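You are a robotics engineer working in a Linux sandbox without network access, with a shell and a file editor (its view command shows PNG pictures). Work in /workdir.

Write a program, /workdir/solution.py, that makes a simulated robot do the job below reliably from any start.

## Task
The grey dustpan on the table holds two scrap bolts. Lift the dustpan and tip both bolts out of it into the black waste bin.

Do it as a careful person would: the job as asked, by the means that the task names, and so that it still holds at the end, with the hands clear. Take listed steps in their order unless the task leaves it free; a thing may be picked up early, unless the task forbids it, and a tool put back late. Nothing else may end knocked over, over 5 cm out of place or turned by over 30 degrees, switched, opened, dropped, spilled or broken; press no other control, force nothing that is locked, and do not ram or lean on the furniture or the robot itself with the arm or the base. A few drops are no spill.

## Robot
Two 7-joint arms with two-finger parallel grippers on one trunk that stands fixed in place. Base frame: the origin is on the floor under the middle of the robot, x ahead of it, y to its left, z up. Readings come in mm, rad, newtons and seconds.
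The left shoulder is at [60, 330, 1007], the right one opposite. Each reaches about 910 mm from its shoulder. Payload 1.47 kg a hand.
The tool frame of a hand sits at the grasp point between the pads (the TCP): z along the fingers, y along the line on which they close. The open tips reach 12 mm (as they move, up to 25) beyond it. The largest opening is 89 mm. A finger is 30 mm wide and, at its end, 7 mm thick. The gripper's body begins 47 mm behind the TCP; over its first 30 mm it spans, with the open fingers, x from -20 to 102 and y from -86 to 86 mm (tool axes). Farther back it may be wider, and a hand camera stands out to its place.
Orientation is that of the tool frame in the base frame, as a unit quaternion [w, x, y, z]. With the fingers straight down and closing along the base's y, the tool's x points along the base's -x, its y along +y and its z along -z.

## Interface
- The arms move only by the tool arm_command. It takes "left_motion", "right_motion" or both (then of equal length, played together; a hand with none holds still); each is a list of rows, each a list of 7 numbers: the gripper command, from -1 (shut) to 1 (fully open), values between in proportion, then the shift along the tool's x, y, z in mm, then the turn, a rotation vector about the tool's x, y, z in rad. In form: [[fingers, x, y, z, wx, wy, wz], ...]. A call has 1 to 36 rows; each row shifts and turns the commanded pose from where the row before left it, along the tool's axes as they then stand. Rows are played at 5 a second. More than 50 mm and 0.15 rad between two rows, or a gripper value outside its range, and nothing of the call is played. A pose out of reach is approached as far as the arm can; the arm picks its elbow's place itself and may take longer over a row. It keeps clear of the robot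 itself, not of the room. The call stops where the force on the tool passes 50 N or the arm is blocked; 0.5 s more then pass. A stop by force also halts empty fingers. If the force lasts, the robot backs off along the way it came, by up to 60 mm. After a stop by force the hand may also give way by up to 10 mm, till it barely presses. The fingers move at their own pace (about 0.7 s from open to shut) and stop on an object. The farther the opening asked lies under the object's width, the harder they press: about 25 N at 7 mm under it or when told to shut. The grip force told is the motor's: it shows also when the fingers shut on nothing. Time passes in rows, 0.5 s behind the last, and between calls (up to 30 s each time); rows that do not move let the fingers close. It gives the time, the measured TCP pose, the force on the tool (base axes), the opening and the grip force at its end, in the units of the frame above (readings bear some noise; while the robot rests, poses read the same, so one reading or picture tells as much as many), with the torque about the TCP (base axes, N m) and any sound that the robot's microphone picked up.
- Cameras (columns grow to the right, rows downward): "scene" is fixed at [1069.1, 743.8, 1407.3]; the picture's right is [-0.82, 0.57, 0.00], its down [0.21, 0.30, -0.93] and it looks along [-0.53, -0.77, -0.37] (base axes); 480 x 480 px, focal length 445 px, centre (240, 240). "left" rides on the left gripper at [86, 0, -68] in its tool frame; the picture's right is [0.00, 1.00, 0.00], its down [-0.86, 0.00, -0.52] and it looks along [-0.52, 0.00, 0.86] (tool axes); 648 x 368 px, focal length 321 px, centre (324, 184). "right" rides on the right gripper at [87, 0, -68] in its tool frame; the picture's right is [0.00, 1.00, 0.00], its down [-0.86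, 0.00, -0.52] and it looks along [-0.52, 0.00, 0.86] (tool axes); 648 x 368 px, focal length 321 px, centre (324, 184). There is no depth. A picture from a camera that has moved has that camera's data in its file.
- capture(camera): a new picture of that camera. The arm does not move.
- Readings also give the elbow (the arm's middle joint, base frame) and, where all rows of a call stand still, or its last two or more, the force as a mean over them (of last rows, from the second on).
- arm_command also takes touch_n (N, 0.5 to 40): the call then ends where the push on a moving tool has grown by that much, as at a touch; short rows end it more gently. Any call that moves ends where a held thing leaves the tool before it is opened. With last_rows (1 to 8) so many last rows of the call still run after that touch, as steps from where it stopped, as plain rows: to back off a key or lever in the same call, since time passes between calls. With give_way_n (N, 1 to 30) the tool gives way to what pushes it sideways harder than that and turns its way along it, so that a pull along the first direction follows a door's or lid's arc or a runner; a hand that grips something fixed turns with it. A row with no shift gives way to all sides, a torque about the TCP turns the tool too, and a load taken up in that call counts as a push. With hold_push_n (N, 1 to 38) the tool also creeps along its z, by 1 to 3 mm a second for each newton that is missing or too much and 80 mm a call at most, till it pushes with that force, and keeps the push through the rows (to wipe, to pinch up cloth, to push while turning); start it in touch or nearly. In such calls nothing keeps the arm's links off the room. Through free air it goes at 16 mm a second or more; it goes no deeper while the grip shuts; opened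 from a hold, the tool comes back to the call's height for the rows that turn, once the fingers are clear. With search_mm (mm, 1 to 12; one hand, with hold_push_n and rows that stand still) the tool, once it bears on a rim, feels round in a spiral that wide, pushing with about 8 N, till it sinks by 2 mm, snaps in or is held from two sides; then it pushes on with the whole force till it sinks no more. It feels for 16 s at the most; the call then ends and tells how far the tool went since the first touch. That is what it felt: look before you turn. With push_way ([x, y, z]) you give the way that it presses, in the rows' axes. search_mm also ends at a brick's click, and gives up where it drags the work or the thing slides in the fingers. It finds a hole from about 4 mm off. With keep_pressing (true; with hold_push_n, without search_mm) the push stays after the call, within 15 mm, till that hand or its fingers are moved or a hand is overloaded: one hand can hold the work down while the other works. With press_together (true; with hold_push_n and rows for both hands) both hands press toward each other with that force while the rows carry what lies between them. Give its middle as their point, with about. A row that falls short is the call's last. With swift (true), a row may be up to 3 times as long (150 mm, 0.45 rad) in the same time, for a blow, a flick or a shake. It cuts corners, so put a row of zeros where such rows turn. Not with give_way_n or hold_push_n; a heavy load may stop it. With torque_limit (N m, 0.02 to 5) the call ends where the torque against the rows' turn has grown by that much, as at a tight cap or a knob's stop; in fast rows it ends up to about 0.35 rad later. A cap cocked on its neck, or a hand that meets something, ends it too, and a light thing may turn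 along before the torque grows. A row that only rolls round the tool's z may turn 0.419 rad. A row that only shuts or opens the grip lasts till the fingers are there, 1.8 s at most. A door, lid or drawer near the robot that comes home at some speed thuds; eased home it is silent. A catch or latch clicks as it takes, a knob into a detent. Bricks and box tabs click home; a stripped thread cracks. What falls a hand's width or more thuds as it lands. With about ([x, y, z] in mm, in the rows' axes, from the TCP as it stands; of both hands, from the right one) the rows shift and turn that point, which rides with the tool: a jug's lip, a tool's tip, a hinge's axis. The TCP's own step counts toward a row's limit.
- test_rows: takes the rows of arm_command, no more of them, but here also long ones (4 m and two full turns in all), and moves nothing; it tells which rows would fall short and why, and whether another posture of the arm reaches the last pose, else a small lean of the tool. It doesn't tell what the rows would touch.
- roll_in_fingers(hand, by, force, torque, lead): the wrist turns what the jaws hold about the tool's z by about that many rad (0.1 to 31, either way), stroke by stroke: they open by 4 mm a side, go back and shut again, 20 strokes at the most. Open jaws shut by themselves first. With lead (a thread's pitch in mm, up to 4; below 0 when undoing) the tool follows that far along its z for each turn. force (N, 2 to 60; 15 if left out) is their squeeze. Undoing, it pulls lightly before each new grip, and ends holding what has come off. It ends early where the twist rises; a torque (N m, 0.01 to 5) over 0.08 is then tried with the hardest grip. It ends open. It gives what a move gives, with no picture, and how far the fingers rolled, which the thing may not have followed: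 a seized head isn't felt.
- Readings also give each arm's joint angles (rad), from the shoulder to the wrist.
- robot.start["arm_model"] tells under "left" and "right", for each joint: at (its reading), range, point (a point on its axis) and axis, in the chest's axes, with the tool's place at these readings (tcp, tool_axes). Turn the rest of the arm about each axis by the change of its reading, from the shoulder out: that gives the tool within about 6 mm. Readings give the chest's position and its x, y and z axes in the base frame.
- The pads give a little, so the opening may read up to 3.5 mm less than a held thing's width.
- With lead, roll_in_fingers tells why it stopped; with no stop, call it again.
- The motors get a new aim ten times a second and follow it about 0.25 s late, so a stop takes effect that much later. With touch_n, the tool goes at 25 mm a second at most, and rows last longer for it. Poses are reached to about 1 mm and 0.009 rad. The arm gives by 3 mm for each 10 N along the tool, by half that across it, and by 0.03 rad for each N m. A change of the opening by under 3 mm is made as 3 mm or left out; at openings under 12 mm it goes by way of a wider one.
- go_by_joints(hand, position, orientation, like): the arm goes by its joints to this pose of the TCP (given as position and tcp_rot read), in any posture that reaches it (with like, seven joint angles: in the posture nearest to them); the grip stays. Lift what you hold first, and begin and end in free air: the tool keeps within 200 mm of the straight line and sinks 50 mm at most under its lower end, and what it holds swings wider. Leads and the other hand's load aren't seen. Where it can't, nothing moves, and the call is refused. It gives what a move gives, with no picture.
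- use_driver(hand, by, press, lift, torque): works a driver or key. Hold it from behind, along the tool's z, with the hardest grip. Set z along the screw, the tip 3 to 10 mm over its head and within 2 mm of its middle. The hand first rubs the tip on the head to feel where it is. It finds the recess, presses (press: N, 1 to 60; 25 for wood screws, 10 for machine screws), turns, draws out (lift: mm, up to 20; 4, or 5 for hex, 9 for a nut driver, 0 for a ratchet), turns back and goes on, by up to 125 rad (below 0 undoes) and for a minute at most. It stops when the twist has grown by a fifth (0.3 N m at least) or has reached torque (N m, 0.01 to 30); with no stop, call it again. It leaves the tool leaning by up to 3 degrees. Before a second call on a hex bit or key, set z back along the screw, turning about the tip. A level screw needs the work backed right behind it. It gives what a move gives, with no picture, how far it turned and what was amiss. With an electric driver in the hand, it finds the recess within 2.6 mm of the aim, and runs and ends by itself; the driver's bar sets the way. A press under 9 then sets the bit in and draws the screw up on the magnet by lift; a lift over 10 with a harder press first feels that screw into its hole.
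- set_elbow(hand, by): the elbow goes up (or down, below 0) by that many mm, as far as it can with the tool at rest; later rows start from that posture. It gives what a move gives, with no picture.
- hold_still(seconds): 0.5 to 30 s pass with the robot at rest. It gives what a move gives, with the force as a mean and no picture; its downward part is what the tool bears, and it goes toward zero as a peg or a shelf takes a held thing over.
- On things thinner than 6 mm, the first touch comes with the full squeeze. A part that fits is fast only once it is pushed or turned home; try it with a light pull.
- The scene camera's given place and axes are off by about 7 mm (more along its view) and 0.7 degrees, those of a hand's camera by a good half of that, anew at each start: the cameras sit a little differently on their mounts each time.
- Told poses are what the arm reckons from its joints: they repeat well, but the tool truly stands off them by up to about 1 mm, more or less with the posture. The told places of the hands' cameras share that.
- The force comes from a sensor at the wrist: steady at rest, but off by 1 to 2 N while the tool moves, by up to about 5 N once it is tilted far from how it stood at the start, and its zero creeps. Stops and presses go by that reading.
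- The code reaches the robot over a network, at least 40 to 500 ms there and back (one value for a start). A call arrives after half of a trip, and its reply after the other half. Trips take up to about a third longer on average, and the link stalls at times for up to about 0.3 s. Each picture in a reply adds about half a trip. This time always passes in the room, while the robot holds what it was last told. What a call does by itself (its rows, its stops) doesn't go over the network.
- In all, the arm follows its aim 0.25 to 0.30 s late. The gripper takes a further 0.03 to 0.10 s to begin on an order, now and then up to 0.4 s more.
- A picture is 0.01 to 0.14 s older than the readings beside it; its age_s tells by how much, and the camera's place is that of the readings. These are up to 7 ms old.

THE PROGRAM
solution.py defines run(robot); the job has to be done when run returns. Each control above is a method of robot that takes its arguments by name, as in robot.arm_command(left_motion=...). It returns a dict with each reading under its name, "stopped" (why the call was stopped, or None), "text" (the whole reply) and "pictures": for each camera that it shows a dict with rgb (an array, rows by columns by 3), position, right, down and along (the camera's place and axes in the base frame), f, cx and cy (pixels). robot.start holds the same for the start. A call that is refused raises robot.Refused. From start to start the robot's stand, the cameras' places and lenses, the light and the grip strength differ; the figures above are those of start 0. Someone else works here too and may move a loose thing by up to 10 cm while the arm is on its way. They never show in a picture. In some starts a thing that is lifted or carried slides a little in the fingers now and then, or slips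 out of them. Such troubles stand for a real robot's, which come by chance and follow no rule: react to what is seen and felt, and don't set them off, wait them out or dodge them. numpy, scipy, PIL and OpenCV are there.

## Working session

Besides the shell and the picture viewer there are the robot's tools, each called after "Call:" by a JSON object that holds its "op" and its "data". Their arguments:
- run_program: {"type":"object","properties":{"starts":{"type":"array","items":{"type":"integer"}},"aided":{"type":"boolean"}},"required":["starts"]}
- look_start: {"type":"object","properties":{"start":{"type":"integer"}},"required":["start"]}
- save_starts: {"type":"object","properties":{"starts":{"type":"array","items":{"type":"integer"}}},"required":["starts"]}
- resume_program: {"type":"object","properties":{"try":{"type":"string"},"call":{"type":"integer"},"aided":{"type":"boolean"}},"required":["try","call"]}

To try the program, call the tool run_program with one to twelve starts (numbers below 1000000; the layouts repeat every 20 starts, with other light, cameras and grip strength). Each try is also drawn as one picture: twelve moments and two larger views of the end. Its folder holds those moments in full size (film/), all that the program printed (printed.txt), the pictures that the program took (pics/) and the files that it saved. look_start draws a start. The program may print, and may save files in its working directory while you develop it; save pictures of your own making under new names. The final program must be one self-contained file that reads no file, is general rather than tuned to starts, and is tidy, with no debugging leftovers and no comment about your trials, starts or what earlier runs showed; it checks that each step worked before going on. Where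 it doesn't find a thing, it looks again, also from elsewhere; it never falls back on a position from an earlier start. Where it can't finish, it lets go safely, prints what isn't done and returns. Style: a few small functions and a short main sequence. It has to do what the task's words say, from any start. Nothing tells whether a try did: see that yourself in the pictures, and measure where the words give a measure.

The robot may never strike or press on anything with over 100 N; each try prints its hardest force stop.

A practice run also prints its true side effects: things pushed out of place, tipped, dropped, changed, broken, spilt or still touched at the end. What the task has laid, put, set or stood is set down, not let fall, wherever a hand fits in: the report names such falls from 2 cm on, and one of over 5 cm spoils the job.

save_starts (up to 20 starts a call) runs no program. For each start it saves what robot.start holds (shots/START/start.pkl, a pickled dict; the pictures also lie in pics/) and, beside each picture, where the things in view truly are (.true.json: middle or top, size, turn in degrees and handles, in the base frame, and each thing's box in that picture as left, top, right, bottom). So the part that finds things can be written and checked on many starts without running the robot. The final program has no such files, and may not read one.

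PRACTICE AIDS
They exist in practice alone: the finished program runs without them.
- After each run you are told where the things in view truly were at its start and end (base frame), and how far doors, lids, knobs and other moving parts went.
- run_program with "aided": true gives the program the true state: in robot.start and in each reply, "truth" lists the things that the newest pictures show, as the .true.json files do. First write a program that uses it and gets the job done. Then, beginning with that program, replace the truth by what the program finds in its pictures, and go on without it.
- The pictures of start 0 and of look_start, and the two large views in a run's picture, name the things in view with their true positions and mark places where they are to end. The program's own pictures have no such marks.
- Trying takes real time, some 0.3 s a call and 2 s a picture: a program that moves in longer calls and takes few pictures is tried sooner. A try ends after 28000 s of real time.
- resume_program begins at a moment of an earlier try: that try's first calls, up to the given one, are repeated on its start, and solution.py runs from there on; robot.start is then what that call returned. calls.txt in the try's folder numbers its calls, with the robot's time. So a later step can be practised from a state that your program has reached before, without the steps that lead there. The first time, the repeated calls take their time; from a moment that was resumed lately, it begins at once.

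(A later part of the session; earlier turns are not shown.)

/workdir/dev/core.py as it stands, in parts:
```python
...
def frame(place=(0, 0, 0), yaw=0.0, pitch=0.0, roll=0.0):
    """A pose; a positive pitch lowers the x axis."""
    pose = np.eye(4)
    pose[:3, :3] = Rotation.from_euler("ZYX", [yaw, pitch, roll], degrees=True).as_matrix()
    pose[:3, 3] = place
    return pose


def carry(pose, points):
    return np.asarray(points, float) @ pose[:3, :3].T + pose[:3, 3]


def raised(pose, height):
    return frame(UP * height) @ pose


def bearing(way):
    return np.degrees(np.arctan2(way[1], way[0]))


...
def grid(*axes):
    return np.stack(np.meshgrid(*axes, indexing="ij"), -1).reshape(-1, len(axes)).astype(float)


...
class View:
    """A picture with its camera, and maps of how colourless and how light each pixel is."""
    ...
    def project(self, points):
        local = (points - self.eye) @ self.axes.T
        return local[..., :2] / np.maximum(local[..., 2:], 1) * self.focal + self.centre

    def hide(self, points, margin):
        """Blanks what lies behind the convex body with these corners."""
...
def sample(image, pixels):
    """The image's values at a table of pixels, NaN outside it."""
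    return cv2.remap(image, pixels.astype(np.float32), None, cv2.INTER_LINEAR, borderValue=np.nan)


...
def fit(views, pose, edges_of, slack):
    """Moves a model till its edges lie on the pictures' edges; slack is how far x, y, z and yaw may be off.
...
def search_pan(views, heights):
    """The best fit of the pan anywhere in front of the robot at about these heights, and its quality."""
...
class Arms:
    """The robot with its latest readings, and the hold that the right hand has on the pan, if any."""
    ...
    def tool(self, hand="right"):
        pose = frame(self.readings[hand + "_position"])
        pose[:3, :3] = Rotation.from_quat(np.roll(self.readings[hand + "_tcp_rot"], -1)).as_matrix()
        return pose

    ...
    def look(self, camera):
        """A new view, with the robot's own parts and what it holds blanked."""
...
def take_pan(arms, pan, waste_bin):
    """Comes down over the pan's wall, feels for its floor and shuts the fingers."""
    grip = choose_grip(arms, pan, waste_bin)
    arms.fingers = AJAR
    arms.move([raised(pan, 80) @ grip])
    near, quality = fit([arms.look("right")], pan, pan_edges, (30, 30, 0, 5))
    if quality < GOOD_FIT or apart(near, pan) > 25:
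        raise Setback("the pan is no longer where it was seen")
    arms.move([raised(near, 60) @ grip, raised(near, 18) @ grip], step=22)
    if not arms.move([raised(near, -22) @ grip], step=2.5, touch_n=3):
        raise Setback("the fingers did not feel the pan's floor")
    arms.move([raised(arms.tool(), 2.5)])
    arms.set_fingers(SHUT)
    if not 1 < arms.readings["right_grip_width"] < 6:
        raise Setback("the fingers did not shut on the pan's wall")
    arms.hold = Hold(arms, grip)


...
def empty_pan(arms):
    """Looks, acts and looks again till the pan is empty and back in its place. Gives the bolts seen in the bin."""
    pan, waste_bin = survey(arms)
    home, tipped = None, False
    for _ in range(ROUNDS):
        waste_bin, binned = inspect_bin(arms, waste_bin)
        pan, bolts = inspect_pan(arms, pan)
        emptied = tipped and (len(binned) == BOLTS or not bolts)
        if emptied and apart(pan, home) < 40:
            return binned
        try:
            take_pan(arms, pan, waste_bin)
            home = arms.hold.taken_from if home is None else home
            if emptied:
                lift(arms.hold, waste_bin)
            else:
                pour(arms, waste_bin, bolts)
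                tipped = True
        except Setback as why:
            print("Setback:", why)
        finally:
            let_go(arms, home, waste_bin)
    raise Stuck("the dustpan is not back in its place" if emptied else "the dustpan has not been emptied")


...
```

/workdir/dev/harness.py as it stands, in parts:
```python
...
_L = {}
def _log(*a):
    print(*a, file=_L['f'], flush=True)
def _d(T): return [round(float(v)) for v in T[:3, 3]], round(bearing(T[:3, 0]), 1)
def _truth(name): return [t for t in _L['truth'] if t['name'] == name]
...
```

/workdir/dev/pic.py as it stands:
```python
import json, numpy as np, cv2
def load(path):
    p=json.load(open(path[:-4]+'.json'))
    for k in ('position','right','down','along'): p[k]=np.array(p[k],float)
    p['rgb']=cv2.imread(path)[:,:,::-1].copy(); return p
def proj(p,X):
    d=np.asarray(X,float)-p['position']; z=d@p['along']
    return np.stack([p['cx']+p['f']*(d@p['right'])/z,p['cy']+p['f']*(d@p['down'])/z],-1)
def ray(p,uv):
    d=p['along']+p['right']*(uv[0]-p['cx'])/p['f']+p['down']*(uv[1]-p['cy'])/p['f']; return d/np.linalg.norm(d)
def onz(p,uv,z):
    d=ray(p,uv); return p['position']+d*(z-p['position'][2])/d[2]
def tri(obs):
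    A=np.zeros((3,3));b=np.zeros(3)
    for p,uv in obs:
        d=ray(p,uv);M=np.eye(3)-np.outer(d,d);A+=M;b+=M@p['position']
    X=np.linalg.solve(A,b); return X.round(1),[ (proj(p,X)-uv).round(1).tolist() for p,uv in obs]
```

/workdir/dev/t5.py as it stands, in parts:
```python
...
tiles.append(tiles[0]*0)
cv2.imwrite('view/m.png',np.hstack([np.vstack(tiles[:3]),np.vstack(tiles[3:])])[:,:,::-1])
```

```bash
cd /workdir; cat runs/010_start10/log.txt; echo; cat runs/010_start2/log.txt
```

```text
   mv 4.2 16 [305, -98, 1302] w 88.9 Fz 0.1 pan [690.0, 258.0, 802.0] -90.0 0 bin [755, -186] [[720, 220, 782], [660, 220, 782]]   
search_pan ('err', ([0, -3, -5], np.float64(0.5)), 'q', np.float64(0.97)) 1.76s
search_bin ('err', [-2, -2, -5], 'q', np.float64(0.93), 'span', 450) 0.08s
   mv 11.9 21 [647, -209, 1124] w 88.9 Fz 0.4 pan [690.0, 258.0, 802.0] -90.0 0 bin [755, -186] [[720, 220, 782], [660, 220, 782]]   
search_bin ('err', [0, -1, -5], 'q', np.float64(0.95), 'span', 450) 0.09s
bolts_in_bin ([[51.0, -85.0], [-89.0, 24.0]], 'true', [[-35.0, 407.0, 17.0], [-95.0, 407.0, 17.0]]) 0.19s
   mv 16.1 8 [604, 123, 1126] w 88.9 Fz 0.4 pan [690.0, 258.0, 802.0] -90.0 0 bin [755, -186] [[720, 220, 782], [660, 220, 782]]   
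search_pan ('err', ([-4, 4, -5], np.float64(0.7)), 'q', np.float64(0.93)) 0.58s
bolts_in_pan ([[-201.0, -6.0], [-201.0, -93.0]], 'true', [[-129.0, 28.0, 17.0], [-130.0, -32.0, 17.0]]) 0.17s
choose_grip 45 0.00s
   mv 19.9 7 [572, 235, 881] w 39.5 Fz 0.4 pan [690.0, 258.0, 802.0] -90.0 0 bin [755, -186] [[720, 220, 782], [660, 220, 782]]   
near fit err ([-3, 2, -5], np.float64(0.1)) q 0.84
   mv 21.7 3 [571, 233, 816] w 39.5 Fz 0.0 pan [690.0, 258.0, 802.0] -90.0 0 bin [755, -186] [[720, 220, 782], [660, 220, 782]]   
   mv 24.2 16 [571, 234, 802] w 39.5 Fz 0.5 pan [690.0, 258.0, 802.0] -90.0 0 bin [755, -186] [[720, 220, 782], [660, 220, 782]]  stopped in row 9 (right hand): the force on the tool changed by as much as  
   mv 25.1 1 [571, 234, 804] w 39.5 Fz 0.0 pan [690.0, 258.0, 802.0] -90.0 0 bin [755, -186] [[720, 220, 782], [660, 220, 782]]   
   mv 26.9 3 [571, 234, 804] w 3.0 Fz -0.2 pan [691.0, 258.0, 802.0] -90.0 0 bin [755, -186] [[720, 220, 782], [660, 220, 782]]   
take_pan ('err', ([-3, 1, 0], np.float64(0.0))) 0.17s
plan_pour ([749, -162, 1079], np.float64(-80.9)) 0.01s
   mv 29.6 3 [570, 235, 822] w 3.0 Fz -3.6 pan [690.0, 259.0, 818.0] -90.0 1 bin [755, -186] [[720, 221, 798], [660, 221, 799]]   
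measure_slide ('pinch', [-0.3, 0.0, -0.7], 'pitch', np.float64(-0.3), 'match', np.float32(0.93)) 0.10s
   mv 32.6 8 [584, 97, 1101] w 3.0 Fz -3.2 pan [699.0, 140.0, 1096.0] -80.0 5 bin [755, -186] [[736, 106, 1080], [676, 97, 1080]]   
measure_slide ('pinch', [-0.6, 0.0, -0.7], 'pitch', np.float64(-0.3), 'match', np.float32(0.77)) 0.08s
search_bin ('err', [-2, -4, -5], 'q', np.float64(0.79), 'span', 135) 0.05s
   mv 37.8 15 [637, -221, 1214] w 3.0 Fz -3.6 pan [756.0, -202.0, 1236.0] 112.0 93 bin [755, -186] [[805, -220, 782], [771, -122, 782]] thud, thud  
   mv 42.5 19 [568, 235, 857] w 3.0 Fz -2.4 pan [688.0, 260.0, 853.0] -89.0 1 bin [755, -186] [[805, -220, 782], [771, -122, 782]]   
measure_slide ('pinch', [-0.3, 0.0, 0.1], 'pitch', np.float64(-1.0), 'match', np.float32(0.82)) 0.08s
   mv 46.4 16 [571, 234, 804] w 2.7 Fz -1.7 pan [690.0, 259.0, 802.0] -90.0 0 bin [755, -186] [[805, -220, 782], [771, -122, 782]]  stopped in row 14 (right hand): the force on the tool changed by as much as 
   mv 48.2 3 [571, 234, 804] w 39.9 Fz -0.1 pan [690.0, 259.0, 802.0] -90.0 0 bin [755, -186] [[805, -220, 782], [771, -122, 782]]   
   mv 50.4 7 [571, 232, 1115] w 39.9 Fz -0.8 pan [690.0, 259.0, 802.0] -90.0 0 bin [755, -186] [[805, -220, 782], [771, -122, 782]]   
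   mv 53.3 10 [649, -208, 1124] w 88.5 Fz 0.4 pan [690.0, 259.0, 802.0] -90.0 0 bin [755, -186] [[805, -220, 782], [771, -122, 782]]   
search_bin ('err', [1, 0, -5], 'q', np.float64(0.92), 'span', 450) 0.10s
bolts_in_bin ([[49.0, -36.0], [30.0, 71.0]], 'true', [[49.0, -34.0, 17.0], [15.0, 64.0, 17.0]]) 0.17s
   mv 57.5 8 [609, 127, 1125] w 88.5 Fz 0.4 pan [690.0, 259.0, 802.0] -90.0 0 bin [755, -186] [[805, -220, 782], [771, -122, 782]]   
search_pan ('err', ([-4, 5, -5], np.float64(1.1)), 'q', np.float64(0.93)) 0.57s
bolts_in_pan ([[-201.0, -15.0], [-201.0, -94.0]], 'true', [[314.0, 104.0, 17.0], [215.0, 72.0, 17.0]]) 0.16s

   mv 4.6 16 [286, -145, 1322] w 88.8 Fz -0.1 pan [690.0, 208.0, 802.0] -90.0 0 bin [755, -236] [[720, 170, 782], [660, 170, 782]]   
search_pan ('err', ([0, 0, -9], np.float64(0.5)), 'q', np.float64(0.97)) 1.69s
search_bin ('err', [-2, -5, -9], 'q', np.float64(0.91), 'span', 450) 0.08s
   mv 11.5 21 [646, -255, 1120] w 88.8 Fz -0.2 pan [690.0, 208.0, 802.0] -90.0 0 bin [755, -236] [[720, 170, 782], [660, 170, 782]]   
search_bin ('err', [-4, 0, -9], 'q', np.float64(0.81), 'span', 450) 0.09s
bolts_in_bin ([[56.0, -82.0], [-84.0, 36.0]], 'true', [[-31.0, 406.0, 21.0], [-91.0, 406.0, 21.0]]) 0.20s
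   mv 14.4 8 [603, 80, 1120] w 88.8 Fz 0.0 pan [690.0, 208.0, 802.0] -90.0 0 bin [755, -236] [[720, 170, 782], [660, 170, 782]]   
search_pan ('err', ([-4, 0, -8], np.float64(0.4)), 'q', np.float64(0.95)) 0.56s
bolts_in_pan ([[-201.0, -17.0], [-201.0, -93.0]], 'true', [[-129.0, 31.0, 20.0], [-130.0, -29.0, 20.0]]) 0.16s
choose_grip 45 0.00s
   mv 17.7 7 [569, 184, 875] w 40.3 Fz 0.1 pan [690.0, 208.0, 802.0] -90.0 0 bin [755, -236] [[720, 170, 782], [660, 170, 782]]   
near fit err ([-6, -2, -8], np.float64(0.2)) q 0.9
   mv 19.1 3 [566, 188, 814] w 40.3 Fz 0.3 pan [690.0, 208.0, 802.0] -90.0 0 bin [755, -236] [[720, 170, 782], [660, 170, 782]]   
   mv 21.2 17 [567, 188, 801] w 40.3 Fz 0.5 pan [690.0, 208.0, 802.0] -90.0 0 bin [755, -236] [[720, 170, 782], [660, 170, 782]]  stopped in row 8 (right hand): the force on the tool changed by as much as  
   mv 22.1 1 [566, 187, 803] w 40.3 Fz 0.1 pan [690.0, 208.0, 802.0] -90.0 0 bin [755, -236] [[720, 170, 782], [660, 170, 782]]   
   mv 23.7 3 [566, 186, 804] w 2.6 Fz 2.5 pan [688.0, 208.0, 802.0] -90.0 0 bin [755, -236] [[718, 170, 782], [658, 170, 782]]   
take_pan ('err', ([-6, 1, 0], np.float64(0.5))) 0.14s
plan_pour ([745, -211, 1075], np.float64(-81.1)) 0.00s
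   mv 25.9 3 [566, 188, 822] w 3.3 Fz -3.2 pan [688.0, 210.0, 817.0] -89.0 1 bin [755, -236] [[719, 172, 797], [659, 172, 798]]   
measure_slide ('pinch', [-0.8, 0.0, -1.2], 'pitch', np.float64(-0.0), 'match', np.float32(0.94)) 0.10s
   mv 28.4 8 [580, 49, 1097] w 3.3 Fz -4.0 pan [697.0, 89.0, 1091.0] -81.0 6 bin [755, -236] [[734, 54, 1075], [675, 45, 1076]]   
measure_slide ('pinch', [-0.8, 0.0, -0.9], 'pitch', np.float64(-0.0), 'match', np.float32(0.77)) 0.09s
search_bin ('err', [12, -4, -9], 'q', np.float64(0.79), 'span', 135) 0.06s
   mv 33.6 15 [631, -271, 1209] w 3.3 Fz -2.7 pan [750.0, -249.0, 1221.0] 109.0 93 bin [755, -239] [[795, -238, 783], [713, -253, 780]] thud, thud  
   mv 38.1 19 [567, 186, 855] w 3.3 Fz -2.4 pan [689.0, 199.0, 846.0] -89.0 3 bin [755, -239] [[795, -238, 783], [713, -253, 780]]   
measure_slide ('pinch', [7.4, 0.0, -7.8], 'pitch', np.float64(4.0), 'match', np.float32(0.72)) 0.07s
   mv 41.4 14 [566, 194, 811] w 2.6 Fz -0.9 pan [688.0, 207.0, 803.0] -89.0 1 bin [755, -239] [[795, -238, 783], [713, -253, 780]]  stopped in row 12 (right hand): the force on the tool changed by as much as 
   mv 43.0 3 [566, 194, 811] w 39.9 Fz -0.1 pan [688.0, 207.0, 802.0] -89.0 0 bin [755, -239] [[795, -238, 783], [713, -253, 780]]   
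   mv 45.0 7 [567, 193, 1111] w 39.9 Fz -0.5 pan [688.0, 207.0, 802.0] -89.0 0 bin [755, -239] [[795, -238, 783], [713, -253, 780]]   
   mv 47.6 10 [642, -250, 1120] w 88.8 Fz 0.4 pan [688.0, 207.0, 802.0] -89.0 0 bin [755, -239] [[795, -238, 783], [713, -253, 780]]   
search_bin ('err', [-4, -1, -9], 'q', np.float64(0.82), 'span', 450) 0.10s
bolts_in_bin ([[-32.0, -18.0], [45.0, -1.0]], 'true', [[44.0, 2.0, 22.0], [-38.0, -13.0, 19.0]]) 0.15s
   mv 50.4 7 [604, 84, 1119] w 88.8 Fz -0.3 pan [688.0, 207.0, 802.0] -89.0 0 bin [755, -239] [[795, -238, 783], [713, -253, 780]]   
search_pan ('err', ([-3, -1, -9], np.float64(-0.1)), 'q', np.float64(0.96)) 0.59s
bolts_in_pan ([[-201.0, -17.0], [-201.0, -93.0]], 'true', [[279.0, 100.0, 22.0], [292.0, 18.0, 19.0]]) 0.16s
```

```bash
cd /workdir; python - <<'E'
s=open('dev/core.py').read()
s=s.replace("""            home = arms.hold.taken_from if home is None else home
""","""            home = arms.hold.taken_from if home is None else home
            waste_bin[2, 3] = home[2, 3]  # the table's height, as felt
""")
s=s.replace("raised(near, 18) @ grip], step=22)","raised(near, 22) @ grip], step=20)").replace("raised(near, -22) @ grip], step=2.5","raised(near, -18) @ grip], step=2.5")
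open('dev/core.py','w').write(s)
h=open('dev/harness.py').read()
h=h.replace("round(bearing(T[:3, 0]), 1)","round(float(bearing(T[:3, 0])), 1)").replace("print(*a, file=_L['f'], flush=True)","import re; print(re.sub(r'np.float\\d+\\(([^)]*)\\)', r'\\1', ' '.join(map(str, a))), file=_L['f'], flush=True)")
open('dev/harness.py','w').write(h)
E
cat dev/core.py dev/harness.py > solution.py; python -c "import solution"
```

```text
(no output)
```

Call:
{"op": "run_program", "data": {"starts": [100,101,102,103,104,105,106,107,108,109,110,111], "aided": true}}

```text
start 100: the program ran to its end; ended at 76 s after 52 calls; force stops 0; side effects: none; picture: runs/011_start100/film.png
truly, at the start (base frame, mm): dustpan middle [640.0, 258.0, 802.0], turned -90.0 degrees; waste bin middle [705.0, -186.0, 906.0], turned -90.0 degrees; bolt middle [670.0, 220.0, 782.0], turned -90.0 degrees; bolt middle [610.0, 220.0, 782.0], turned -90.0 degrees
truly, at the end (base frame, mm): dustpan middle [635.0, 259.0, 802.0], turned -89.0 degrees; waste bin middle [705.0, -186.0, 906.0], turned -90.0 degrees
Setback: the fingers did not shut on the pan's wall
Done: both bolts are in the bin, and the dustpan is back on the table.

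start 101: the program ran to its end; ended at 111 s after 76 calls; force stops 0; side effects: none; picture: runs/011_start101/film.png
truly, at the start (base frame, mm): dustpan middle [690.0, 258.0, 802.0], turned -90.0 degrees; waste bin middle [755.0, -186.0, 906.0], turned -90.0 degrees; bolt middle [720.0, 220.0, 782.0], turned -90.0 degrees; bolt middle [660.0, 220.0, 782.0], turned -90.0 degrees
truly, at the end (base frame, mm): dustpan middle [686.0, 259.0, 802.0], turned -89.0 degrees; waste bin middle [755.0, -188.0, 906.0], turned -91.0 degrees
Setback: the pan slipped out of the fingers
Setback: the pan slipped out of the fingers
Done: both bolts are in the bin, and the dustpan is back on the table.

start 102: the program ran to its end; ended at 56 s after 36 calls; force stops 0; side effects: none; picture: runs/011_start102/film.png
truly, at the start (base frame, mm): dustpan middle [690.0, 208.0, 802.0], turned -90.0 degrees; waste bin middle [755.0, -236.0, 906.0], turned -90.0 degrees; bolt middle [720.0, 170.0, 782.0], turned -90.0 degrees; bolt middle [660.0, 170.0, 782.0], turned -90.0 degrees
truly, at the end (base frame, mm): dustpan middle [691.0, 209.0, 802.0], turned -89.0 degrees; waste bin middle [755.0, -237.0, 906.0], turned -90.0 degrees
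Done: both bolts are in the bin, and the dustpan is back on the table.

start 103: the program ran to its end; ended at 66 s after 36 calls; force stops 0; side effects: none; picture: runs/011_start103/film.png
truly, at the start (base frame, mm): dustpan middle [640.0, 258.0, 802.0], turned -90.0 degrees; waste bin middle [705.0, -186.0, 906.0], turned -90.0 degrees; bolt middle [670.0, 220.0, 782.0], turned -90.0 degrees; bolt middle [610.0, 220.0, 782.0], turned -90.0 degrees
truly, at the end (base frame, mm): dustpan middle [642.0, 259.0, 802.0], turned -89.0 degrees; waste bin middle [705.0, -187.0, 906.0], turned -90.0 degrees
Done: both bolts are in the bin, and the dustpan is back on the table.

start 104: the program ran to its end; ended at 64 s after 36 calls; force stops 0; side effects: none; picture: runs/011_start104/film.png
truly, at the start (base frame, mm): dustpan middle [690.0, 258.0, 802.0], turned -90.0 degrees; waste bin middle [755.0, -186.0, 906.0], turned -90.0 degrees; bolt middle [720.0, 220.0, 782.0], turned -90.0 degrees; bolt middle [660.0, 220.0, 782.0], turned -90.0 degrees
truly, at the end (base frame, mm): dustpan middle [694.0, 253.0, 802.0], turned -92.0 degrees; waste bin middle [754.0, -187.0, 906.0], turned -90.0 degrees
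Done: both bolts are in the bin, and the dustpan is back on the table.

start 105: the program ran to its end; ended at 54 s after 36 calls; force stops 0; side effects: none; picture: runs/011_start105/film.png
truly, at the start (base frame, mm): dustpan middle [690.0, 208.0, 802.0], turned -90.0 degrees; waste bin middle [755.0, -236.0, 906.0], turned -90.0 degrees; bolt middle [720.0, 170.0, 782.0], turned -90.0 degrees; bolt middle [660.0, 170.0, 782.0], turned -90.0 degrees
truly, at the end (base frame, mm): dustpan middle [687.0, 208.0, 802.0], turned -89.0 degrees; waste bin middle [766.0, -241.0, 906.0], turned -86.0 degrees
Done: both bolts are in the bin, and the dustpan is back on the table.

start 106: the program ran to its end; ended at 52 s after 36 calls; force stops 0; side effects: none; picture: runs/011_start106/film.png
truly, at the start (base frame, mm): dustpan middle [640.0, 258.0, 802.0], turned -90.0 degrees; waste bin middle [705.0, -186.0, 906.0], turned -90.0 degrees; bolt middle [670.0, 220.0, 782.0], turned -90.0 degrees; bolt middle [610.0, 220.0, 782.0], turned -90.0 degrees
truly, at the end (base frame, mm): dustpan middle [641.0, 257.0, 802.0], turned -90.0 degrees; waste bin middle [706.0, -186.0, 906.0], turned -90.0 degrees
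Done: both bolts are in the bin, and the dustpan is back on the table.

start 107: the program ran to its end; ended at 52 s after 36 calls; force stops 0; side effects: none; picture: runs/011_start107/film.png
truly, at the start (base frame, mm): dustpan middle [690.0, 258.0, 802.0], turned -90.0 degrees; waste bin middle [755.0, -186.0, 906.0], turned -90.0 degrees; bolt middle [720.0, 220.0, 782.0], turned -90.0 degrees; bolt middle [660.0, 220.0, 782.0], turned -90.0 degrees
truly, at the end (base frame, mm): dustpan middle [690.0, 255.0, 802.0], turned -91.0 degrees; waste bin middle [755.0, -186.0, 906.0], turned -90.0 degrees
Done: both bolts are in the bin, and the dustpan is back on the table.

start 108: the program ran to its end; ended at 54 s after 36 calls; force stops 0; side effects: none; picture: runs/011_start108/film.png
truly, at the start (base frame, mm): dustpan middle [690.0, 208.0, 802.0], turned -90.0 degrees; waste bin middle [755.0, -236.0, 906.0], turned -90.0 degrees; bolt middle [720.0, 170.0, 782.0], turned -90.0 degrees; bolt middle [660.0, 170.0, 782.0], turned -90.0 degrees
truly, at the end (base frame, mm): dustpan middle [689.0, 208.0, 802.0], turned -89.0 degrees; waste bin middle [755.0, -236.0, 906.0], turned -90.0 degrees
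Done: both bolts are in the bin, and the dustpan is back on the table.

start 109: the program ran to its end; ended at 49 s after 36 calls; force stops 0; side effects: none; picture: runs/011_start109/film.png
truly, at the start (base frame, mm): dustpan middle [640.0, 258.0, 802.0], turned -90.0 degrees; waste bin middle [705.0, -186.0, 906.0], turned -90.0 degrees; bolt middle [670.0, 220.0, 782.0], turned -90.0 degrees; bolt middle [610.0, 220.0, 782.0], turned -90.0 degrees
truly, at the end (base frame, mm): dustpan middle [642.0, 257.0, 802.0], turned -89.0 degrees; waste bin middle [704.0, -186.0, 906.0], turned -90.0 degrees
Done: both bolts are in the bin, and the dustpan is back on the table.

start 110: the program ran to its end; ended at 56 s after 36 calls; force stops 0; side effects: none; picture: runs/011_start110/film.png
truly, at the start (base frame, mm): dustpan middle [690.0, 258.0, 802.0], turned -90.0 degrees; waste bin middle [755.0, -186.0, 906.0], turned -90.0 degrees; bolt middle [720.0, 220.0, 782.0], turned -90.0 degrees; bolt middle [660.0, 220.0, 782.0], turned -90.0 degrees
truly, at the end (base frame, mm): dustpan middle [694.0, 250.0, 802.0], turned -92.0 degrees; waste bin middle [754.0, -187.0, 906.0], turned -90.0 degrees
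Done: both bolts are in the bin, and the dustpan is back on the table.

start 111: the program ran to its end; ended at 50 s after 36 calls; force stops 0; side effects: none; picture: runs/011_start111/film.png
truly, at the start (base frame, mm): dustpan middle [690.0, 208.0, 802.0], turned -90.0 degrees; waste bin middle [755.0, -236.0, 906.0], turned -90.0 degrees; bolt middle [720.0, 170.0, 782.0], turned -90.0 degrees; bolt middle [660.0, 170.0, 782.0], turned -90.0 degrees
truly, at the end (base frame, mm): dustpan middle [693.0, 209.0, 802.0], turned -89.0 degrees; waste bin middle [755.0, -236.0, 906.0], turned -90.0 degrees
Done: both bolts are in the bin, and the dustpan is back on the table.
```

```bash
cd /workdir; cat > dev/sum.py <<'E'
import sys,re,glob,ast,numpy as np
for d in sorted(sum([glob.glob(f'runs/{a}*') for a in sys.argv[1:]],[])):
    L=open(d+'/log.txt').read().splitlines()
    def vals(k): return [ast.literal_eval(re.search(r'\((.*)\)',l).group(0)) for l in L if l.startswith(k) and 'RAISED' not in l]
    bb=vals('bolts_in_bin'); inb=sum(np.hypot(*b[:2])<100 and b[2]<60 for b in bb[-1][2]) if bb else -1
    sp=vals('search_pan'); sb=vals('search_bin'); ms=vals('measure_slide'); tp=vals('take_pan')
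    near=[float(l.split()[-1]) for l in L if l.startswith('near fit')]
    print(d[5:],'IN',inb,'seen',len(bb[-1][0]),'| pan z',[v[1][0][2] for v in sp[:2]],'q',min(v[3] for v in sp),'near',min(near,default=0),'take',[v[1][0][:2] for v in tp],'| bin err',max(round(np.hypot(*v[1][:2])) for v in sb),'q',min(v[3] for v in sb),'| sunk',[round(-v[1][2]) for v in ms],'m',min(v[5] for v in ms),'OOR'*any('OUT-OF' in l for l in L),[l[:60] for l in L if 'RAISED' in l and not l.startswith('pour')])
E
python dev/sum.py 011; grep -v "^search\|^bolts\|^choose" runs/011_start100/log.txt | head -14;  grep -v "^search\|^bolts\|^choose" runs/011_start101/log.txt | cut -c1-190 | sed -n '9,42p'
```

```text
011_start100 IN 2 seen 2 | pan z [1, 17] q 0.55 near 0.63 take [[4, 0]] | bin err 40 q 0.78 | sunk [2, 1, 11] m 0.78  ["take_pan RAISED the fingers did not shut on the pan's wall"]
011_start101 IN 2 seen 2 | pan z [1, 5] q 0.74 near 0.94 take [[-7, 0], [-6, 0], [-5, 1]] | bin err 12 q 0.78 | sunk [2, 2, 1, 4, 16] m 0.57 OOR ['lift RAISED the pan slipped out of the fingers', 'lift RAISED the pan slipped out of the fingers']
011_start102 IN 2 seen 2 | pan z [-2, -3] q 0.92 near 0.94 take [[-1, 0]] | bin err 11 q 0.88 | sunk [2, 9, 1] m 0.72  []
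011_start103 IN 2 seen 2 | pan z [-6, -2] q 0.95 near 0.94 take [[0, 2]] | bin err 7 q 0.74 | sunk [1, 5, 1] m 0.65  []
011_start104 IN 2 seen 2 | pan z [-2, -13] q 0.76 near 0.55 take [[-7, 0]] | bin err 12 q 0.77 | sunk [0, 0, 0] m 0.59  []
011_start105 IN 2 seen 2 | pan z [-6, -1] q 0.95 near 0.92 take [[2, 1]] | bin err 8 q 0.8 | sunk [1, 1, 3] m 0.85  []
011_start106 IN 2 seen 2 | pan z [6, 3] q 0.96 near 0.94 take [[2, 0]] | bin err 12 q 0.74 | sunk [2, 4, 12] m 0.56  []
011_start107 IN 2 seen 2 | pan z [1, 4] q 0.92 near 0.87 take [[0, 1]] | bin err 13 q 0.82 | sunk [2, 4, 13] m 0.74  []
011_start108 IN 2 seen 2 | pan z [-6, 1] q 0.95 near 0.92 take [[-1, -1]] | bin err 11 q 0.72 | sunk [1, 5, 15] m 0.66  []
011_start109 IN 2 seen 2 | pan z [3, -5] q 0.95 near 0.95 take [[1, 1]] | bin err 13 q 0.79 | sunk [1, 7, 9] m 0.77  []
011_start110 IN 2 seen 2 | pan z [2, -12] q 0.76 near 0.53 take [[-8, 1]] | bin err 11 q 0.74 | sunk [1, 6, 7] m 0.6  []
011_start111 IN 2 seen 2 | pan z [-1, -6] q 0.76 near 0.94 take [[-6, 0]] | bin err 8 q 0.83 | sunk [1, 0, 10] m 0.66  []
   mv 3.9 16 [300, -113, 1330] w 88.8 Fz 0.1 pan [640.0, 258.0, 802.0] -90.0 0 bin [705, -186] [[670, 220, 782], [610, 220, 782]]   
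   mv 11.1 21 [608, -211, 1132] w 88.8 Fz 0.6 pan [640.0, 258.0, 802.0] -90.0 0 bin [705, -186] [[670, 220, 782], [610, 220, 782]]   
   mv 14.0 7 [568, 118, 1131] w 88.8 Fz 0.3 pan [640.0, 258.0, 802.0] -90.0 0 bin [705, -186] [[670, 220, 782], [610, 220, 782]]   
   mv 17.3 6 [518, 240, 902] w 39.6 Fz -0.1 pan [640.0, 258.0, 802.0] -90.0 0 bin [705, -186] [[670, 220, 782], [610, 220, 782]]   
near fit err ([8, -20, 17], -0.3) q 0.63
   mv 19.1 4 [500, 225, 843] w 39.6 Fz 0.3 pan [640.0, 258.0, 802.0] -90.0 0 bin [705, -186] [[670, 220, 782], [610, 220, 782]]   
   mv 20.6 17 [500, 225, 839] w 39.6 Fz 0.1 pan [639.0, 258.0, 802.0] -90.0 0 bin [705, -186] [[670, 220, 782], [610, 220, 782]]  stopped in row 4 (right hand): the force on the tool changed by as much as  
   mv 21.4 1 [500, 225, 841] w 39.6 Fz 0.0 pan [639.0, 258.0, 802.0] -90.0 0 bin [705, -186] [[670, 220, 782], [610, 220, 782]]   
   mv 23.1 3 [500, 225, 842] w 0.0 Fz -0.1 pan [639.0, 258.0, 802.0] -90.0 0 bin [705, -186] [[670, 220, 782], [610, 220, 782]]   
take_pan RAISED the fingers did not shut on the pan's wall
   mv 24.8 3 [500, 225, 842] w 40.0 Fz 0.1 pan [639.0, 258.0, 802.0] -90.0 0 bin [705, -186] [[670, 220, 782], [610, 220, 782]]   
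   mv 26.6 6 [499, 223, 1123] w 40.0 Fz -0.5 pan [639.0, 258.0, 802.0] -90.0 0 bin [705, -186] [[670, 220, 782], [610, 220, 782]]   
   mv 29.3 10 [607, -212, 1131] w 88.8 Fz 0.5 pan [639.0, 258.0, 802.0] -90.0 0 bin [705, -186] [[670, 220, 782], [610, 220, 782]]   
   mv 33.1 8 [560, 125, 1147] w 88.8 Fz 0.1 pan [639.0, 258.0, 802.0] -90.0 0 bin [705, -186] [[670, 220, 782], [610, 220, 782]]   
   mv 28.2 3 [565, 236, 804] w 2.7 Fz -1.6 pan [686.0, 259.0, 802.0] -89.0 0 bin [755, -186] [[717, 221, 782], [657, 221, 782]]   
take_pan ('err', ([-7, 0, -1], 0.4)) 0.16s
plan_pour ([753, -157, 1083], -79.4) 0.01s
   mv 30.0 3 [563, 236, 821] w 3.1 Fz -4.5 pan [685.0, 261.0, 817.0] -88.0 1 bin [755, -186] [[716, 223, 797], [656, 222, 798]]   
measure_slide ('pinch', [-1.3, 0.0, -2.2], 'pitch', 1.0, 'match', 0.95) 0.11s
   mv 32.2 8 [572, 190, 954] w 0.0 Fz -1.1 pan [674.0, 272.0, 802.0] -85.0 0 bin [755, -186] [[722, 235, 782], [648, 233, 782]]  stopped in row 5 (right hand): the held thing left the tool; 
lift RAISED the pan slipped out of the fingers
pour RAISED the pan slipped out of the fingers
   mv 34.0 3 [572, 190, 954] w 40.2 Fz -1.4 pan [674.0, 272.0, 802.0] -85.0 0 bin [755, -186] [[722, 235, 782], [648, 233, 782]]   
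   mv 35.6 4 [571, 190, 1122] w 40.2 Fz -0.6 pan [674.0, 272.0, 802.0] -85.0 0 bin [755, -186] [[722, 235, 782], [648, 233, 782]]   
   mv 38.4 10 [653, -204, 1128] w 88.5 Fz -0.6 pan [674.0, 272.0, 802.0] -85.0 0 bin [755, -186] [[722, 235, 782], [648, 233, 782]]   
   mv 41.6 8 [611, 130, 1133] w 88.5 Fz -1.1 pan [674.0, 272.0, 802.0] -85.0 0 bin [755, -186] [[722, 235, 782], [648, 233, 782]]   
   mv 45.4 7 [555, 241, 889] w 39.8 Fz -1.6 pan [674.0, 272.0, 802.0] -85.0 0 bin [755, -186] [[722, 235, 782], [648, 233, 782]]   
near fit err ([-8, -1, 5], 1.6) q 0.94
   mv 47.4 4 [550, 240, 831] w 39.8 Fz -1.5 pan [674.0, 272.0, 802.0] -85.0 0 bin [755, -186] [[722, 235, 782], [648, 233, 782]]   
   mv 51.1 17 [551, 239, 801] w 39.8 Fz -0.3 pan [674.0, 272.0, 802.0] -85.0 0 bin [755, -186] [[722, 235, 782], [648, 233, 782]]  stopped in row 15 (right hand): the force on the tool chang
   mv 52.1 1 [551, 239, 803] w 39.8 Fz -1.5 pan [674.0, 272.0, 802.0] -85.0 0 bin [755, -186] [[722, 235, 782], [648, 233, 782]]   
   mv 53.8 3 [551, 240, 803] w 2.7 Fz -1.5 pan [670.0, 274.0, 802.0] -84.0 0 bin [755, -186] [[719, 237, 782], [644, 234, 782]]   
take_pan ('err', ([-6, 0, -1], 0.6)) 0.15s
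plan_pour ([753, -156, 1083], -78.3) 0.01s
   mv 55.6 3 [550, 239, 821] w 3.1 Fz -4.7 pan [670.0, 275.0, 817.0] -83.0 1 bin [755, -186] [[718, 238, 797], [644, 235, 798]]   
measure_slide ('pinch', [-1.1, -0.0, -2.0], 'pitch', 0.7, 'match', 0.96) 0.08s
   mv 57.5 8 [556, 211, 923] w 0.0 Fz -1.2 pan [668.0, 278.0, 802.0] -84.0 0 bin [755, -186] [[718, 240, 782], [643, 238, 782]]  stopped in row 4 (right hand): the held thing left the tool; 
lift RAISED the pan slipped out of the fingers
pour RAISED the pan slipped out of the fingers
   mv 59.3 3 [556, 211, 922] w 40.2 Fz -1.3 pan [668.0, 278.0, 802.0] -84.0 0 bin [755, -186] [[718, 240, 782], [643, 238, 782]]   
   mv 61.0 5 [556, 210, 1120] w 40.2 Fz -2.0 pan [668.0, 278.0, 802.0] -84.0 0 bin [755, -186] [[718, 240, 782], [643, 238, 782]]   
   mv 63.9 11 [653, -202, 1129] w 88.9 Fz -0.7 pan [668.0, 278.0, 802.0] -84.0 0 bin [755, -186] [[718, 240, 782], [643, 238, 782]]   
   mv 67.2 8 [599, 142, 1134] w 88.9 Fz -0.9 pan [668.0, 278.0, 802.0] -84.0 0 bin [755, -186] [[718, 240, 782], [643, 238, 782]]   
   mv 71.1 7 [550, 243, 888] w 39.8 Fz -1.2 pan [668.0, 278.0, 802.0] -84.0 0 bin [755, -186] [[718, 240, 782], [643, 238, 782]]   
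near fit err ([-7, 0, 4], 1.8) q 0.94
   mv 73.0 4 [545, 242, 831] w 39.8 Fz -1.0 pan [668.0, 278.0, 802.0] -84.0 0 bin [755, -186] [[718, 240, 782], [643, 238, 782]]   
   mv 76.9 17 [546, 242, 799] w 39.8 Fz -0.7 pan [668.0, 278.0, 802.0] -84.0 0 bin [755, -186] [[718, 240, 782], [643, 238, 782]]  stopped in row 16 (right hand): the force on the tool chang
   mv 77.8 1 [545, 242, 801] w 39.8 Fz -1.4 pan [668.0, 278.0, 802.0] -84.0 0 bin [755, -186] [[718, 240, 782], [643, 238, 782]]   
```

```bash
cd /workdir; cat > dev/bench.py <<'E'
import sys,glob,pickle,time; sys.path.insert(0,'dev')
from core import *
import core
from pic import load
class Fake:
    def __init__(s,pic,r): s.pic,s.start=pic,r
    def capture(s,camera): return {'pictures':{camera:s.pic}}
def caps(run):
    C=pickle.load(open(run+'/caps.pkl','rb')); fs=[f for f in sorted(glob.glob(run+'/pics/*.png')) if '/000_' not in f]
    assert len(C)==len(fs),(run,len(C),len(fs))
    last={}
    for c,f in zip(C,fs):
        assert c['camera'] in f
        c['file']=f; last.update({t['name']:t for t in c['truth']})
        t=last.get('dustpan'); c['pan']=frame([*t['centre'][:2],770],t['yaw'])@frame((171.5,0,0)) if t else None
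        t=last.get('waste bin'); c['bin']=frame([*t['centre'][:2],770]) if t else None
        c['bolts']=[t['centre'] for t in c['truth'] if t['name']=='bolt']
    return C
def view(c): return Arms(Fake(load(c['file']),c['r'])).look(c['camera'])
def d(T): return [round(float(v)) for v in T[:3,3]],round(float(bearing(T[:3,0])),1)
def overlay(c,v,poses,edges_of,grey=False):
    im=load(c['file'])['rgb'][:,:,::-1].copy()
    if grey: im=np.repeat((np.nan_to_num(v.grey)*255).astype(np.uint8)[...,None],3,2)
    im[np.isnan(v.grey),0]=200
    for T,col in zip(poses,((0,255,0),(0,0,255))):
        for a,b,_ in edges_of(v,T):
            p,q=v.project(carry(T,[a,b])); cv2.line(im,tuple((p*16).astype(int)),tuple((q*16).astype(int)),col,1,cv2.LINE_AA,4)
    return im
def mosaic(tiles,cols,scale=1):
    h=max(t.shape[0] for t in tiles); w=max(t.shape[1] for t in tiles); M=np.zeros((h*((len(tiles)+cols-1)//cols),w*cols,3),np.uint8)
    for k,t in enumerate(tiles): M[h*(k//cols):h*(k//cols)+t.shape[0],w*(k%cols):w*(k%cols)+t.shape[1]]=t
    cv2.imwrite('view/m.png',cv2.resize(M,None,fx=scale,fy=scale,interpolation=cv2.INTER_AREA))
E
cat > dev/t6.py <<'E'
from bench import *
tiles=[]
for s in (100,104,110):
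    C=caps(f'runs/011_start{s}'); k=[i for i,c in enumerate(C) if c['stack'][0]=='inspect_pan'][0]
    V=[view(C[k]),view(C[k+1])]; P,q=search_pan(V,[770]); print(s,d(inv(C[k]['pan'])@P),q)
    v=view(C[k+2]); N,q=fit([v],P,pan_edges,(30,30,0,5)); print(d(inv(C[k]['pan'])@N),q)
    tiles+=[overlay(C[k],V[0],[C[k]['pan'],P],pan_edges,1),overlay(C[k+1],V[1],[C[k]['pan'],P],pan_edges,1),overlay(C[k+2],v,[C[k]['pan'],N],pan_edges,1)]
mosaic(tiles,3,.8)
E
cd /workdir; PYTHONPATH=dev python dev/t6.py
```

```text
Traceback (most recent call last):
  File "/workdir/dev/t6.py", line 1, in <module>
    from bench import *
  File "/workdir/dev/bench.py", line 2, in <module>
    from core import *
  File "/workdir/dev/core.py", line 6, in <module>
    import cv2
ModuleNotFoundError: No module named 'cv2'
```

View /workdir/view/m.png

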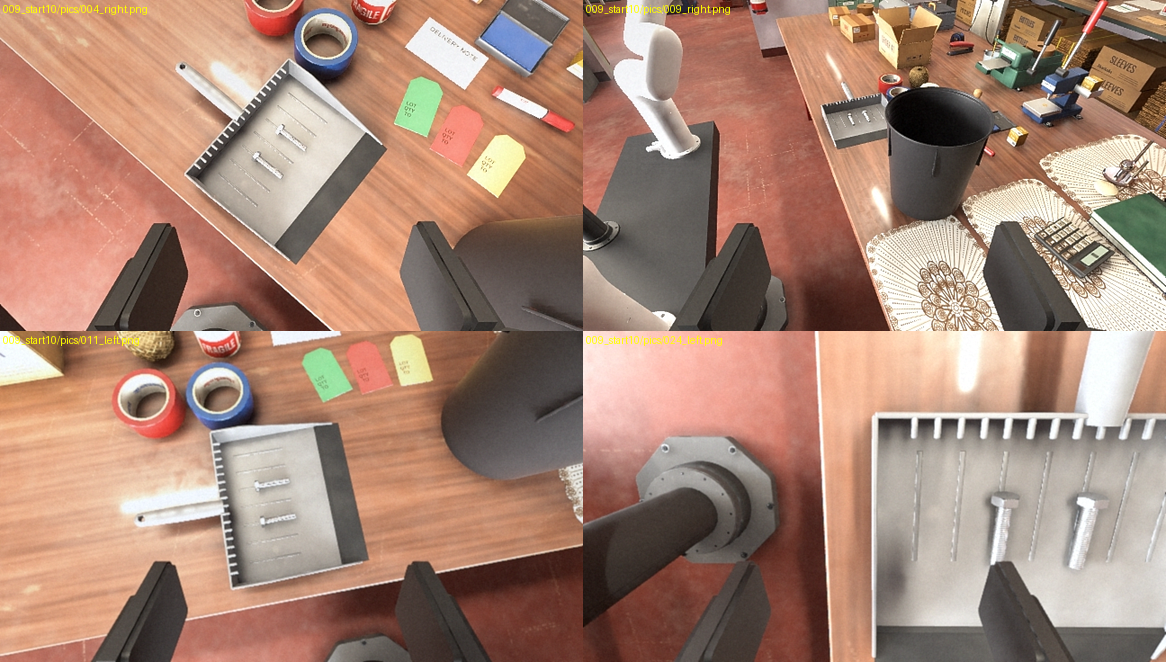

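```bash
cd /workdir; python dev/t6.py
```

```text
100 ([-6, -1, 17], -0.3) 0.5856164383561644
([8, -20, 17], -0.3) 0.6346153846153846
104 ([7, -5, -13], 0.0) 0.773972602739726
([-2, -2, -13], -2.7) 0.5535714285714286
110 ([3, -4, -12], -0.5) 0.8116438356164384
([-1, -6, -12], -2.8) 0.5344827586206896
```

View /workdir/view/m.png

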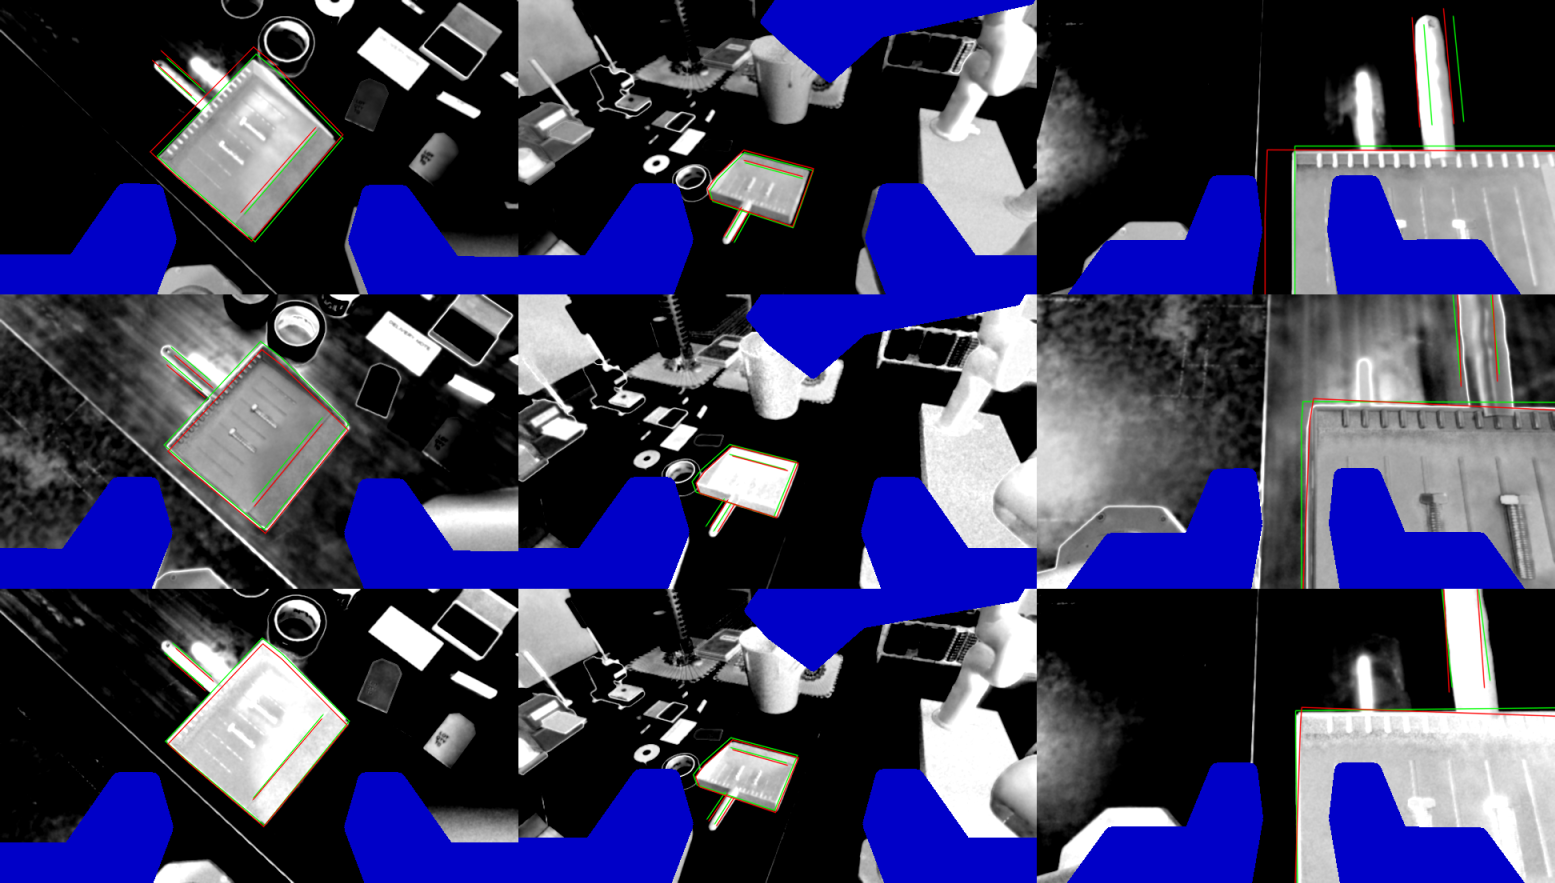

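```bash
cd /workdir; cat > dev/t7.py <<'E'
from bench import *
def chroma(px): m=np.median(np.log(px+12.)-np.log(px[:,1:2]+12.),0); return m[[0,2]].round(2)
for run in sorted(glob.glob('runs/01[01]_*')):
    C=caps(run); k=[i for i,c in enumerate(C) if c['stack'][0]=='inspect_pan'][0]; out=[]
    for c in C[k:k+3]:
        pic=load(c['file']); v=View(pic); rgb=cv2.GaussianBlur(pic['rgb'].astype(np.float32),(0,0),1.5); A=Arms(Fake(pic,c['r'])); cam=c['camera']; gap=c['r'][cam+'_grip_width']
        def at(P): 
            px=np.stack([sample(np.ascontiguousarray(rgb[...,i]),v.project(P)[None])[0] for i in range(3)],1); return px[~np.isnan(px[:,0])]
        fin=at(carry(A.tool(cam),grid([15],np.r_[gap/2+np.arange(4,10),-gap/2-np.arange(4,10)],np.arange(-25,0,2))))
        pan=at(carry(c['pan'],grid(np.arange(-180,-60,10),np.arange(-70,70,10),[3]))); tab=at(carry(c['pan'],grid(np.arange(-300,-240,10),np.arange(-110,-40,10),[0])))
        out.append(f'{cam[0]} fin {np.median(fin).round():3.0f} {chroma(fin)} pan {chroma(pan)} tab {chroma(tab)}')
    print(run[-3:],' | '.join(out[:2]))
E
python dev/t7.py
```

```text
t10 r fin 105 [ 0.13 -0.08] pan [ 0.03 -0.05] tab [ 0.22 -0.18] | l fin  93 [ 0.19 -0.11] pan [ 0.03 -0.03] tab [ 0.33 -0.23]
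rt2 r fin  88 [ 0.08 -0.08] pan [ 0.01 -0.04] tab [ 0.19 -0.19] | l fin  77 [ 0.1 -0.1] pan [ 0.05 -0.07] tab [ 0.36 -0.27]
100 r fin  86 [ 0.18 -0.08] pan [ 0.06 -0.05] tab [ 0.3  -0.19] | l fin  75 [ 0.07 -0.07] pan [ 0.05 -0.06] tab [ 0.36 -0.27]
101 r fin  53 [ 0.11 -0.07] pan [ 0.06 -0.06] tab [ 0.32 -0.21] | l fin  69 [ 0.08 -0.05] pan [ 0.06 -0.04] tab [ 0.37 -0.24]
102 r fin  97 [ 0.14 -0.08] pan [ 0.05 -0.05] tab [ 0.26 -0.18] | l fin  75 [ 0.23 -0.15] pan [ 0.06 -0.04] tab [ 0.36 -0.24]
103 r fin  71 [ 0.11 -0.07] pan [ 0.04 -0.04] tab [ 0.25 -0.17] | l fin  74 [ 0.09 -0.09] pan [ 0.06 -0.06] tab [ 0.36 -0.27]
104 r fin  85 [-0.02  0.03] pan [-0.1   0.05] tab [ 0.14 -0.09] | l fin  61 [ 0.14 -0.09] pan [0.02 0.  ] tab [ 0.32 -0.19]
105 r fin  95 [ 0.12 -0.06] pan [ 0.02 -0.03] tab [ 0.26 -0.18] | l fin  78 [ 0.08 -0.06] pan [ 0.06 -0.04] tab [ 0.37 -0.26]
106 r fin  72 [ 0.07 -0.06] pan [ 0.03 -0.04] tab [ 0.24 -0.17] | l fin  78 [ 0.18 -0.1 ] pan [ 0.05 -0.04] tab [ 0.36 -0.23]
107 r fin  84 [ 0.13 -0.09] pan [ 0.06 -0.06] tab [ 0.26 -0.19] | l fin  69 [ 0.13 -0.1 ] pan [ 0.09 -0.07] tab [ 0.39 -0.27]
108 r fin  80 [ 0.08 -0.06] pan [ 0.02 -0.04] tab [ 0.26 -0.18] | l fin  91 [ 0.08 -0.07] pan [ 0.05 -0.05] tab [ 0.36 -0.26]
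109 r fin  98 [ 0.17 -0.05] pan [ 0.03 -0.03] tab [ 0.22 -0.15] | l fin  75 [ 0.07 -0.07] pan [ 0.05 -0.05] tab [ 0.35 -0.24]
110 r fin  89 [ 0.1  -0.05] pan [ 0.03 -0.03] tab [ 0.21 -0.15] | l fin  69 [ 0.11 -0.06] pan [ 0.06 -0.03] tab [ 0.36 -0.22]
111 r fin  71 [ 0.08 -0.09] pan [ 0.04 -0.07] tab [ 0.29 -0.2 ] | l fin  68 [ 0.09 -0.08] pan [ 0.08 -0.07] tab [ 0.39 -0.28]
```

```bash
cd /workdir; cat > dev/t7.py <<'E'
from bench import *
def chroma(px): m=np.median(np.log(px+12.)-np.log(px[:,1:2]+12.),0); return m[[0,2]]
R=[]
for run in sorted(glob.glob('runs/01[01]_*')):
    C=caps(run); k=[i for i,c in enumerate(C) if c['stack'][0]=='inspect_pan'][0]; out=[]
    for c in C[:2]+C[k:k+3]:
        pic=load(c['file']); v=View(pic); rgb=cv2.GaussianBlur(pic['rgb'].astype(np.float32),(0,0),1.5); A=Arms(Fake(pic,c['r'])); cam=c['camera']; gap=c['r'][cam+'_grip_width']
        def at(P): 
            px=np.stack([sample(np.ascontiguousarray(rgb[...,i]),v.project(P)[None])[0] for i in range(3)],1); return px[~np.isnan(px[:,0])]
        for side, thick, end in ((-1, 14, 25), (1, 14, 25)):
            v.hide(carry(A.tool(cam), grid((-15, 15), (side * gap / 2, side * (gap / 2 + thick)), (-40, end - gap / 9))), 1)
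        fin=rgb[np.isnan(v.grey)]; 
        pan=at(carry(c['pan'],grid(np.arange(-180,-60,10),np.arange(-70,70,10),[3])))
        R.append([*chroma(fin),*chroma(pan),np.median(fin)])
    if '104' in run: print(np.round(R[-5:],2))
R=np.array(R); print(R.mean(0).round(3),R.std(0).round(3)); e=R[:,2:4]-R[:,:2]; print(e.mean(0).round(3),e.std(0).round(3),e.min(0).round(2),e.max(0).round(2))
E
python dev/t7.py
```

```text
[[-8.0000e-02  7.0000e-02 -1.0000e-01  6.0000e-02  1.0773e+02]
 [ 1.1000e-01 -5.0000e-02  2.0000e-02  0.0000e+00  5.9800e+01]
 [ 6.0000e-02  3.0000e-02 -1.0000e-01  5.0000e-02  9.0410e+01]
 [ 1.1000e-01 -5.0000e-02  2.0000e-02  0.0000e+00  5.9500e+01]
 [-8.0000e-02  6.0000e-02 -9.0000e-02  5.0000e-02  6.3980e+01]]
[ 9.6000e-02 -6.4000e-02  4.3000e-02 -4.2000e-02  8.2524e+01] [ 0.044  0.034  0.034  0.026 16.354]
[-0.053  0.022] [0.033 0.018] [-0.16 -0.01] [-0.01  0.06]
```

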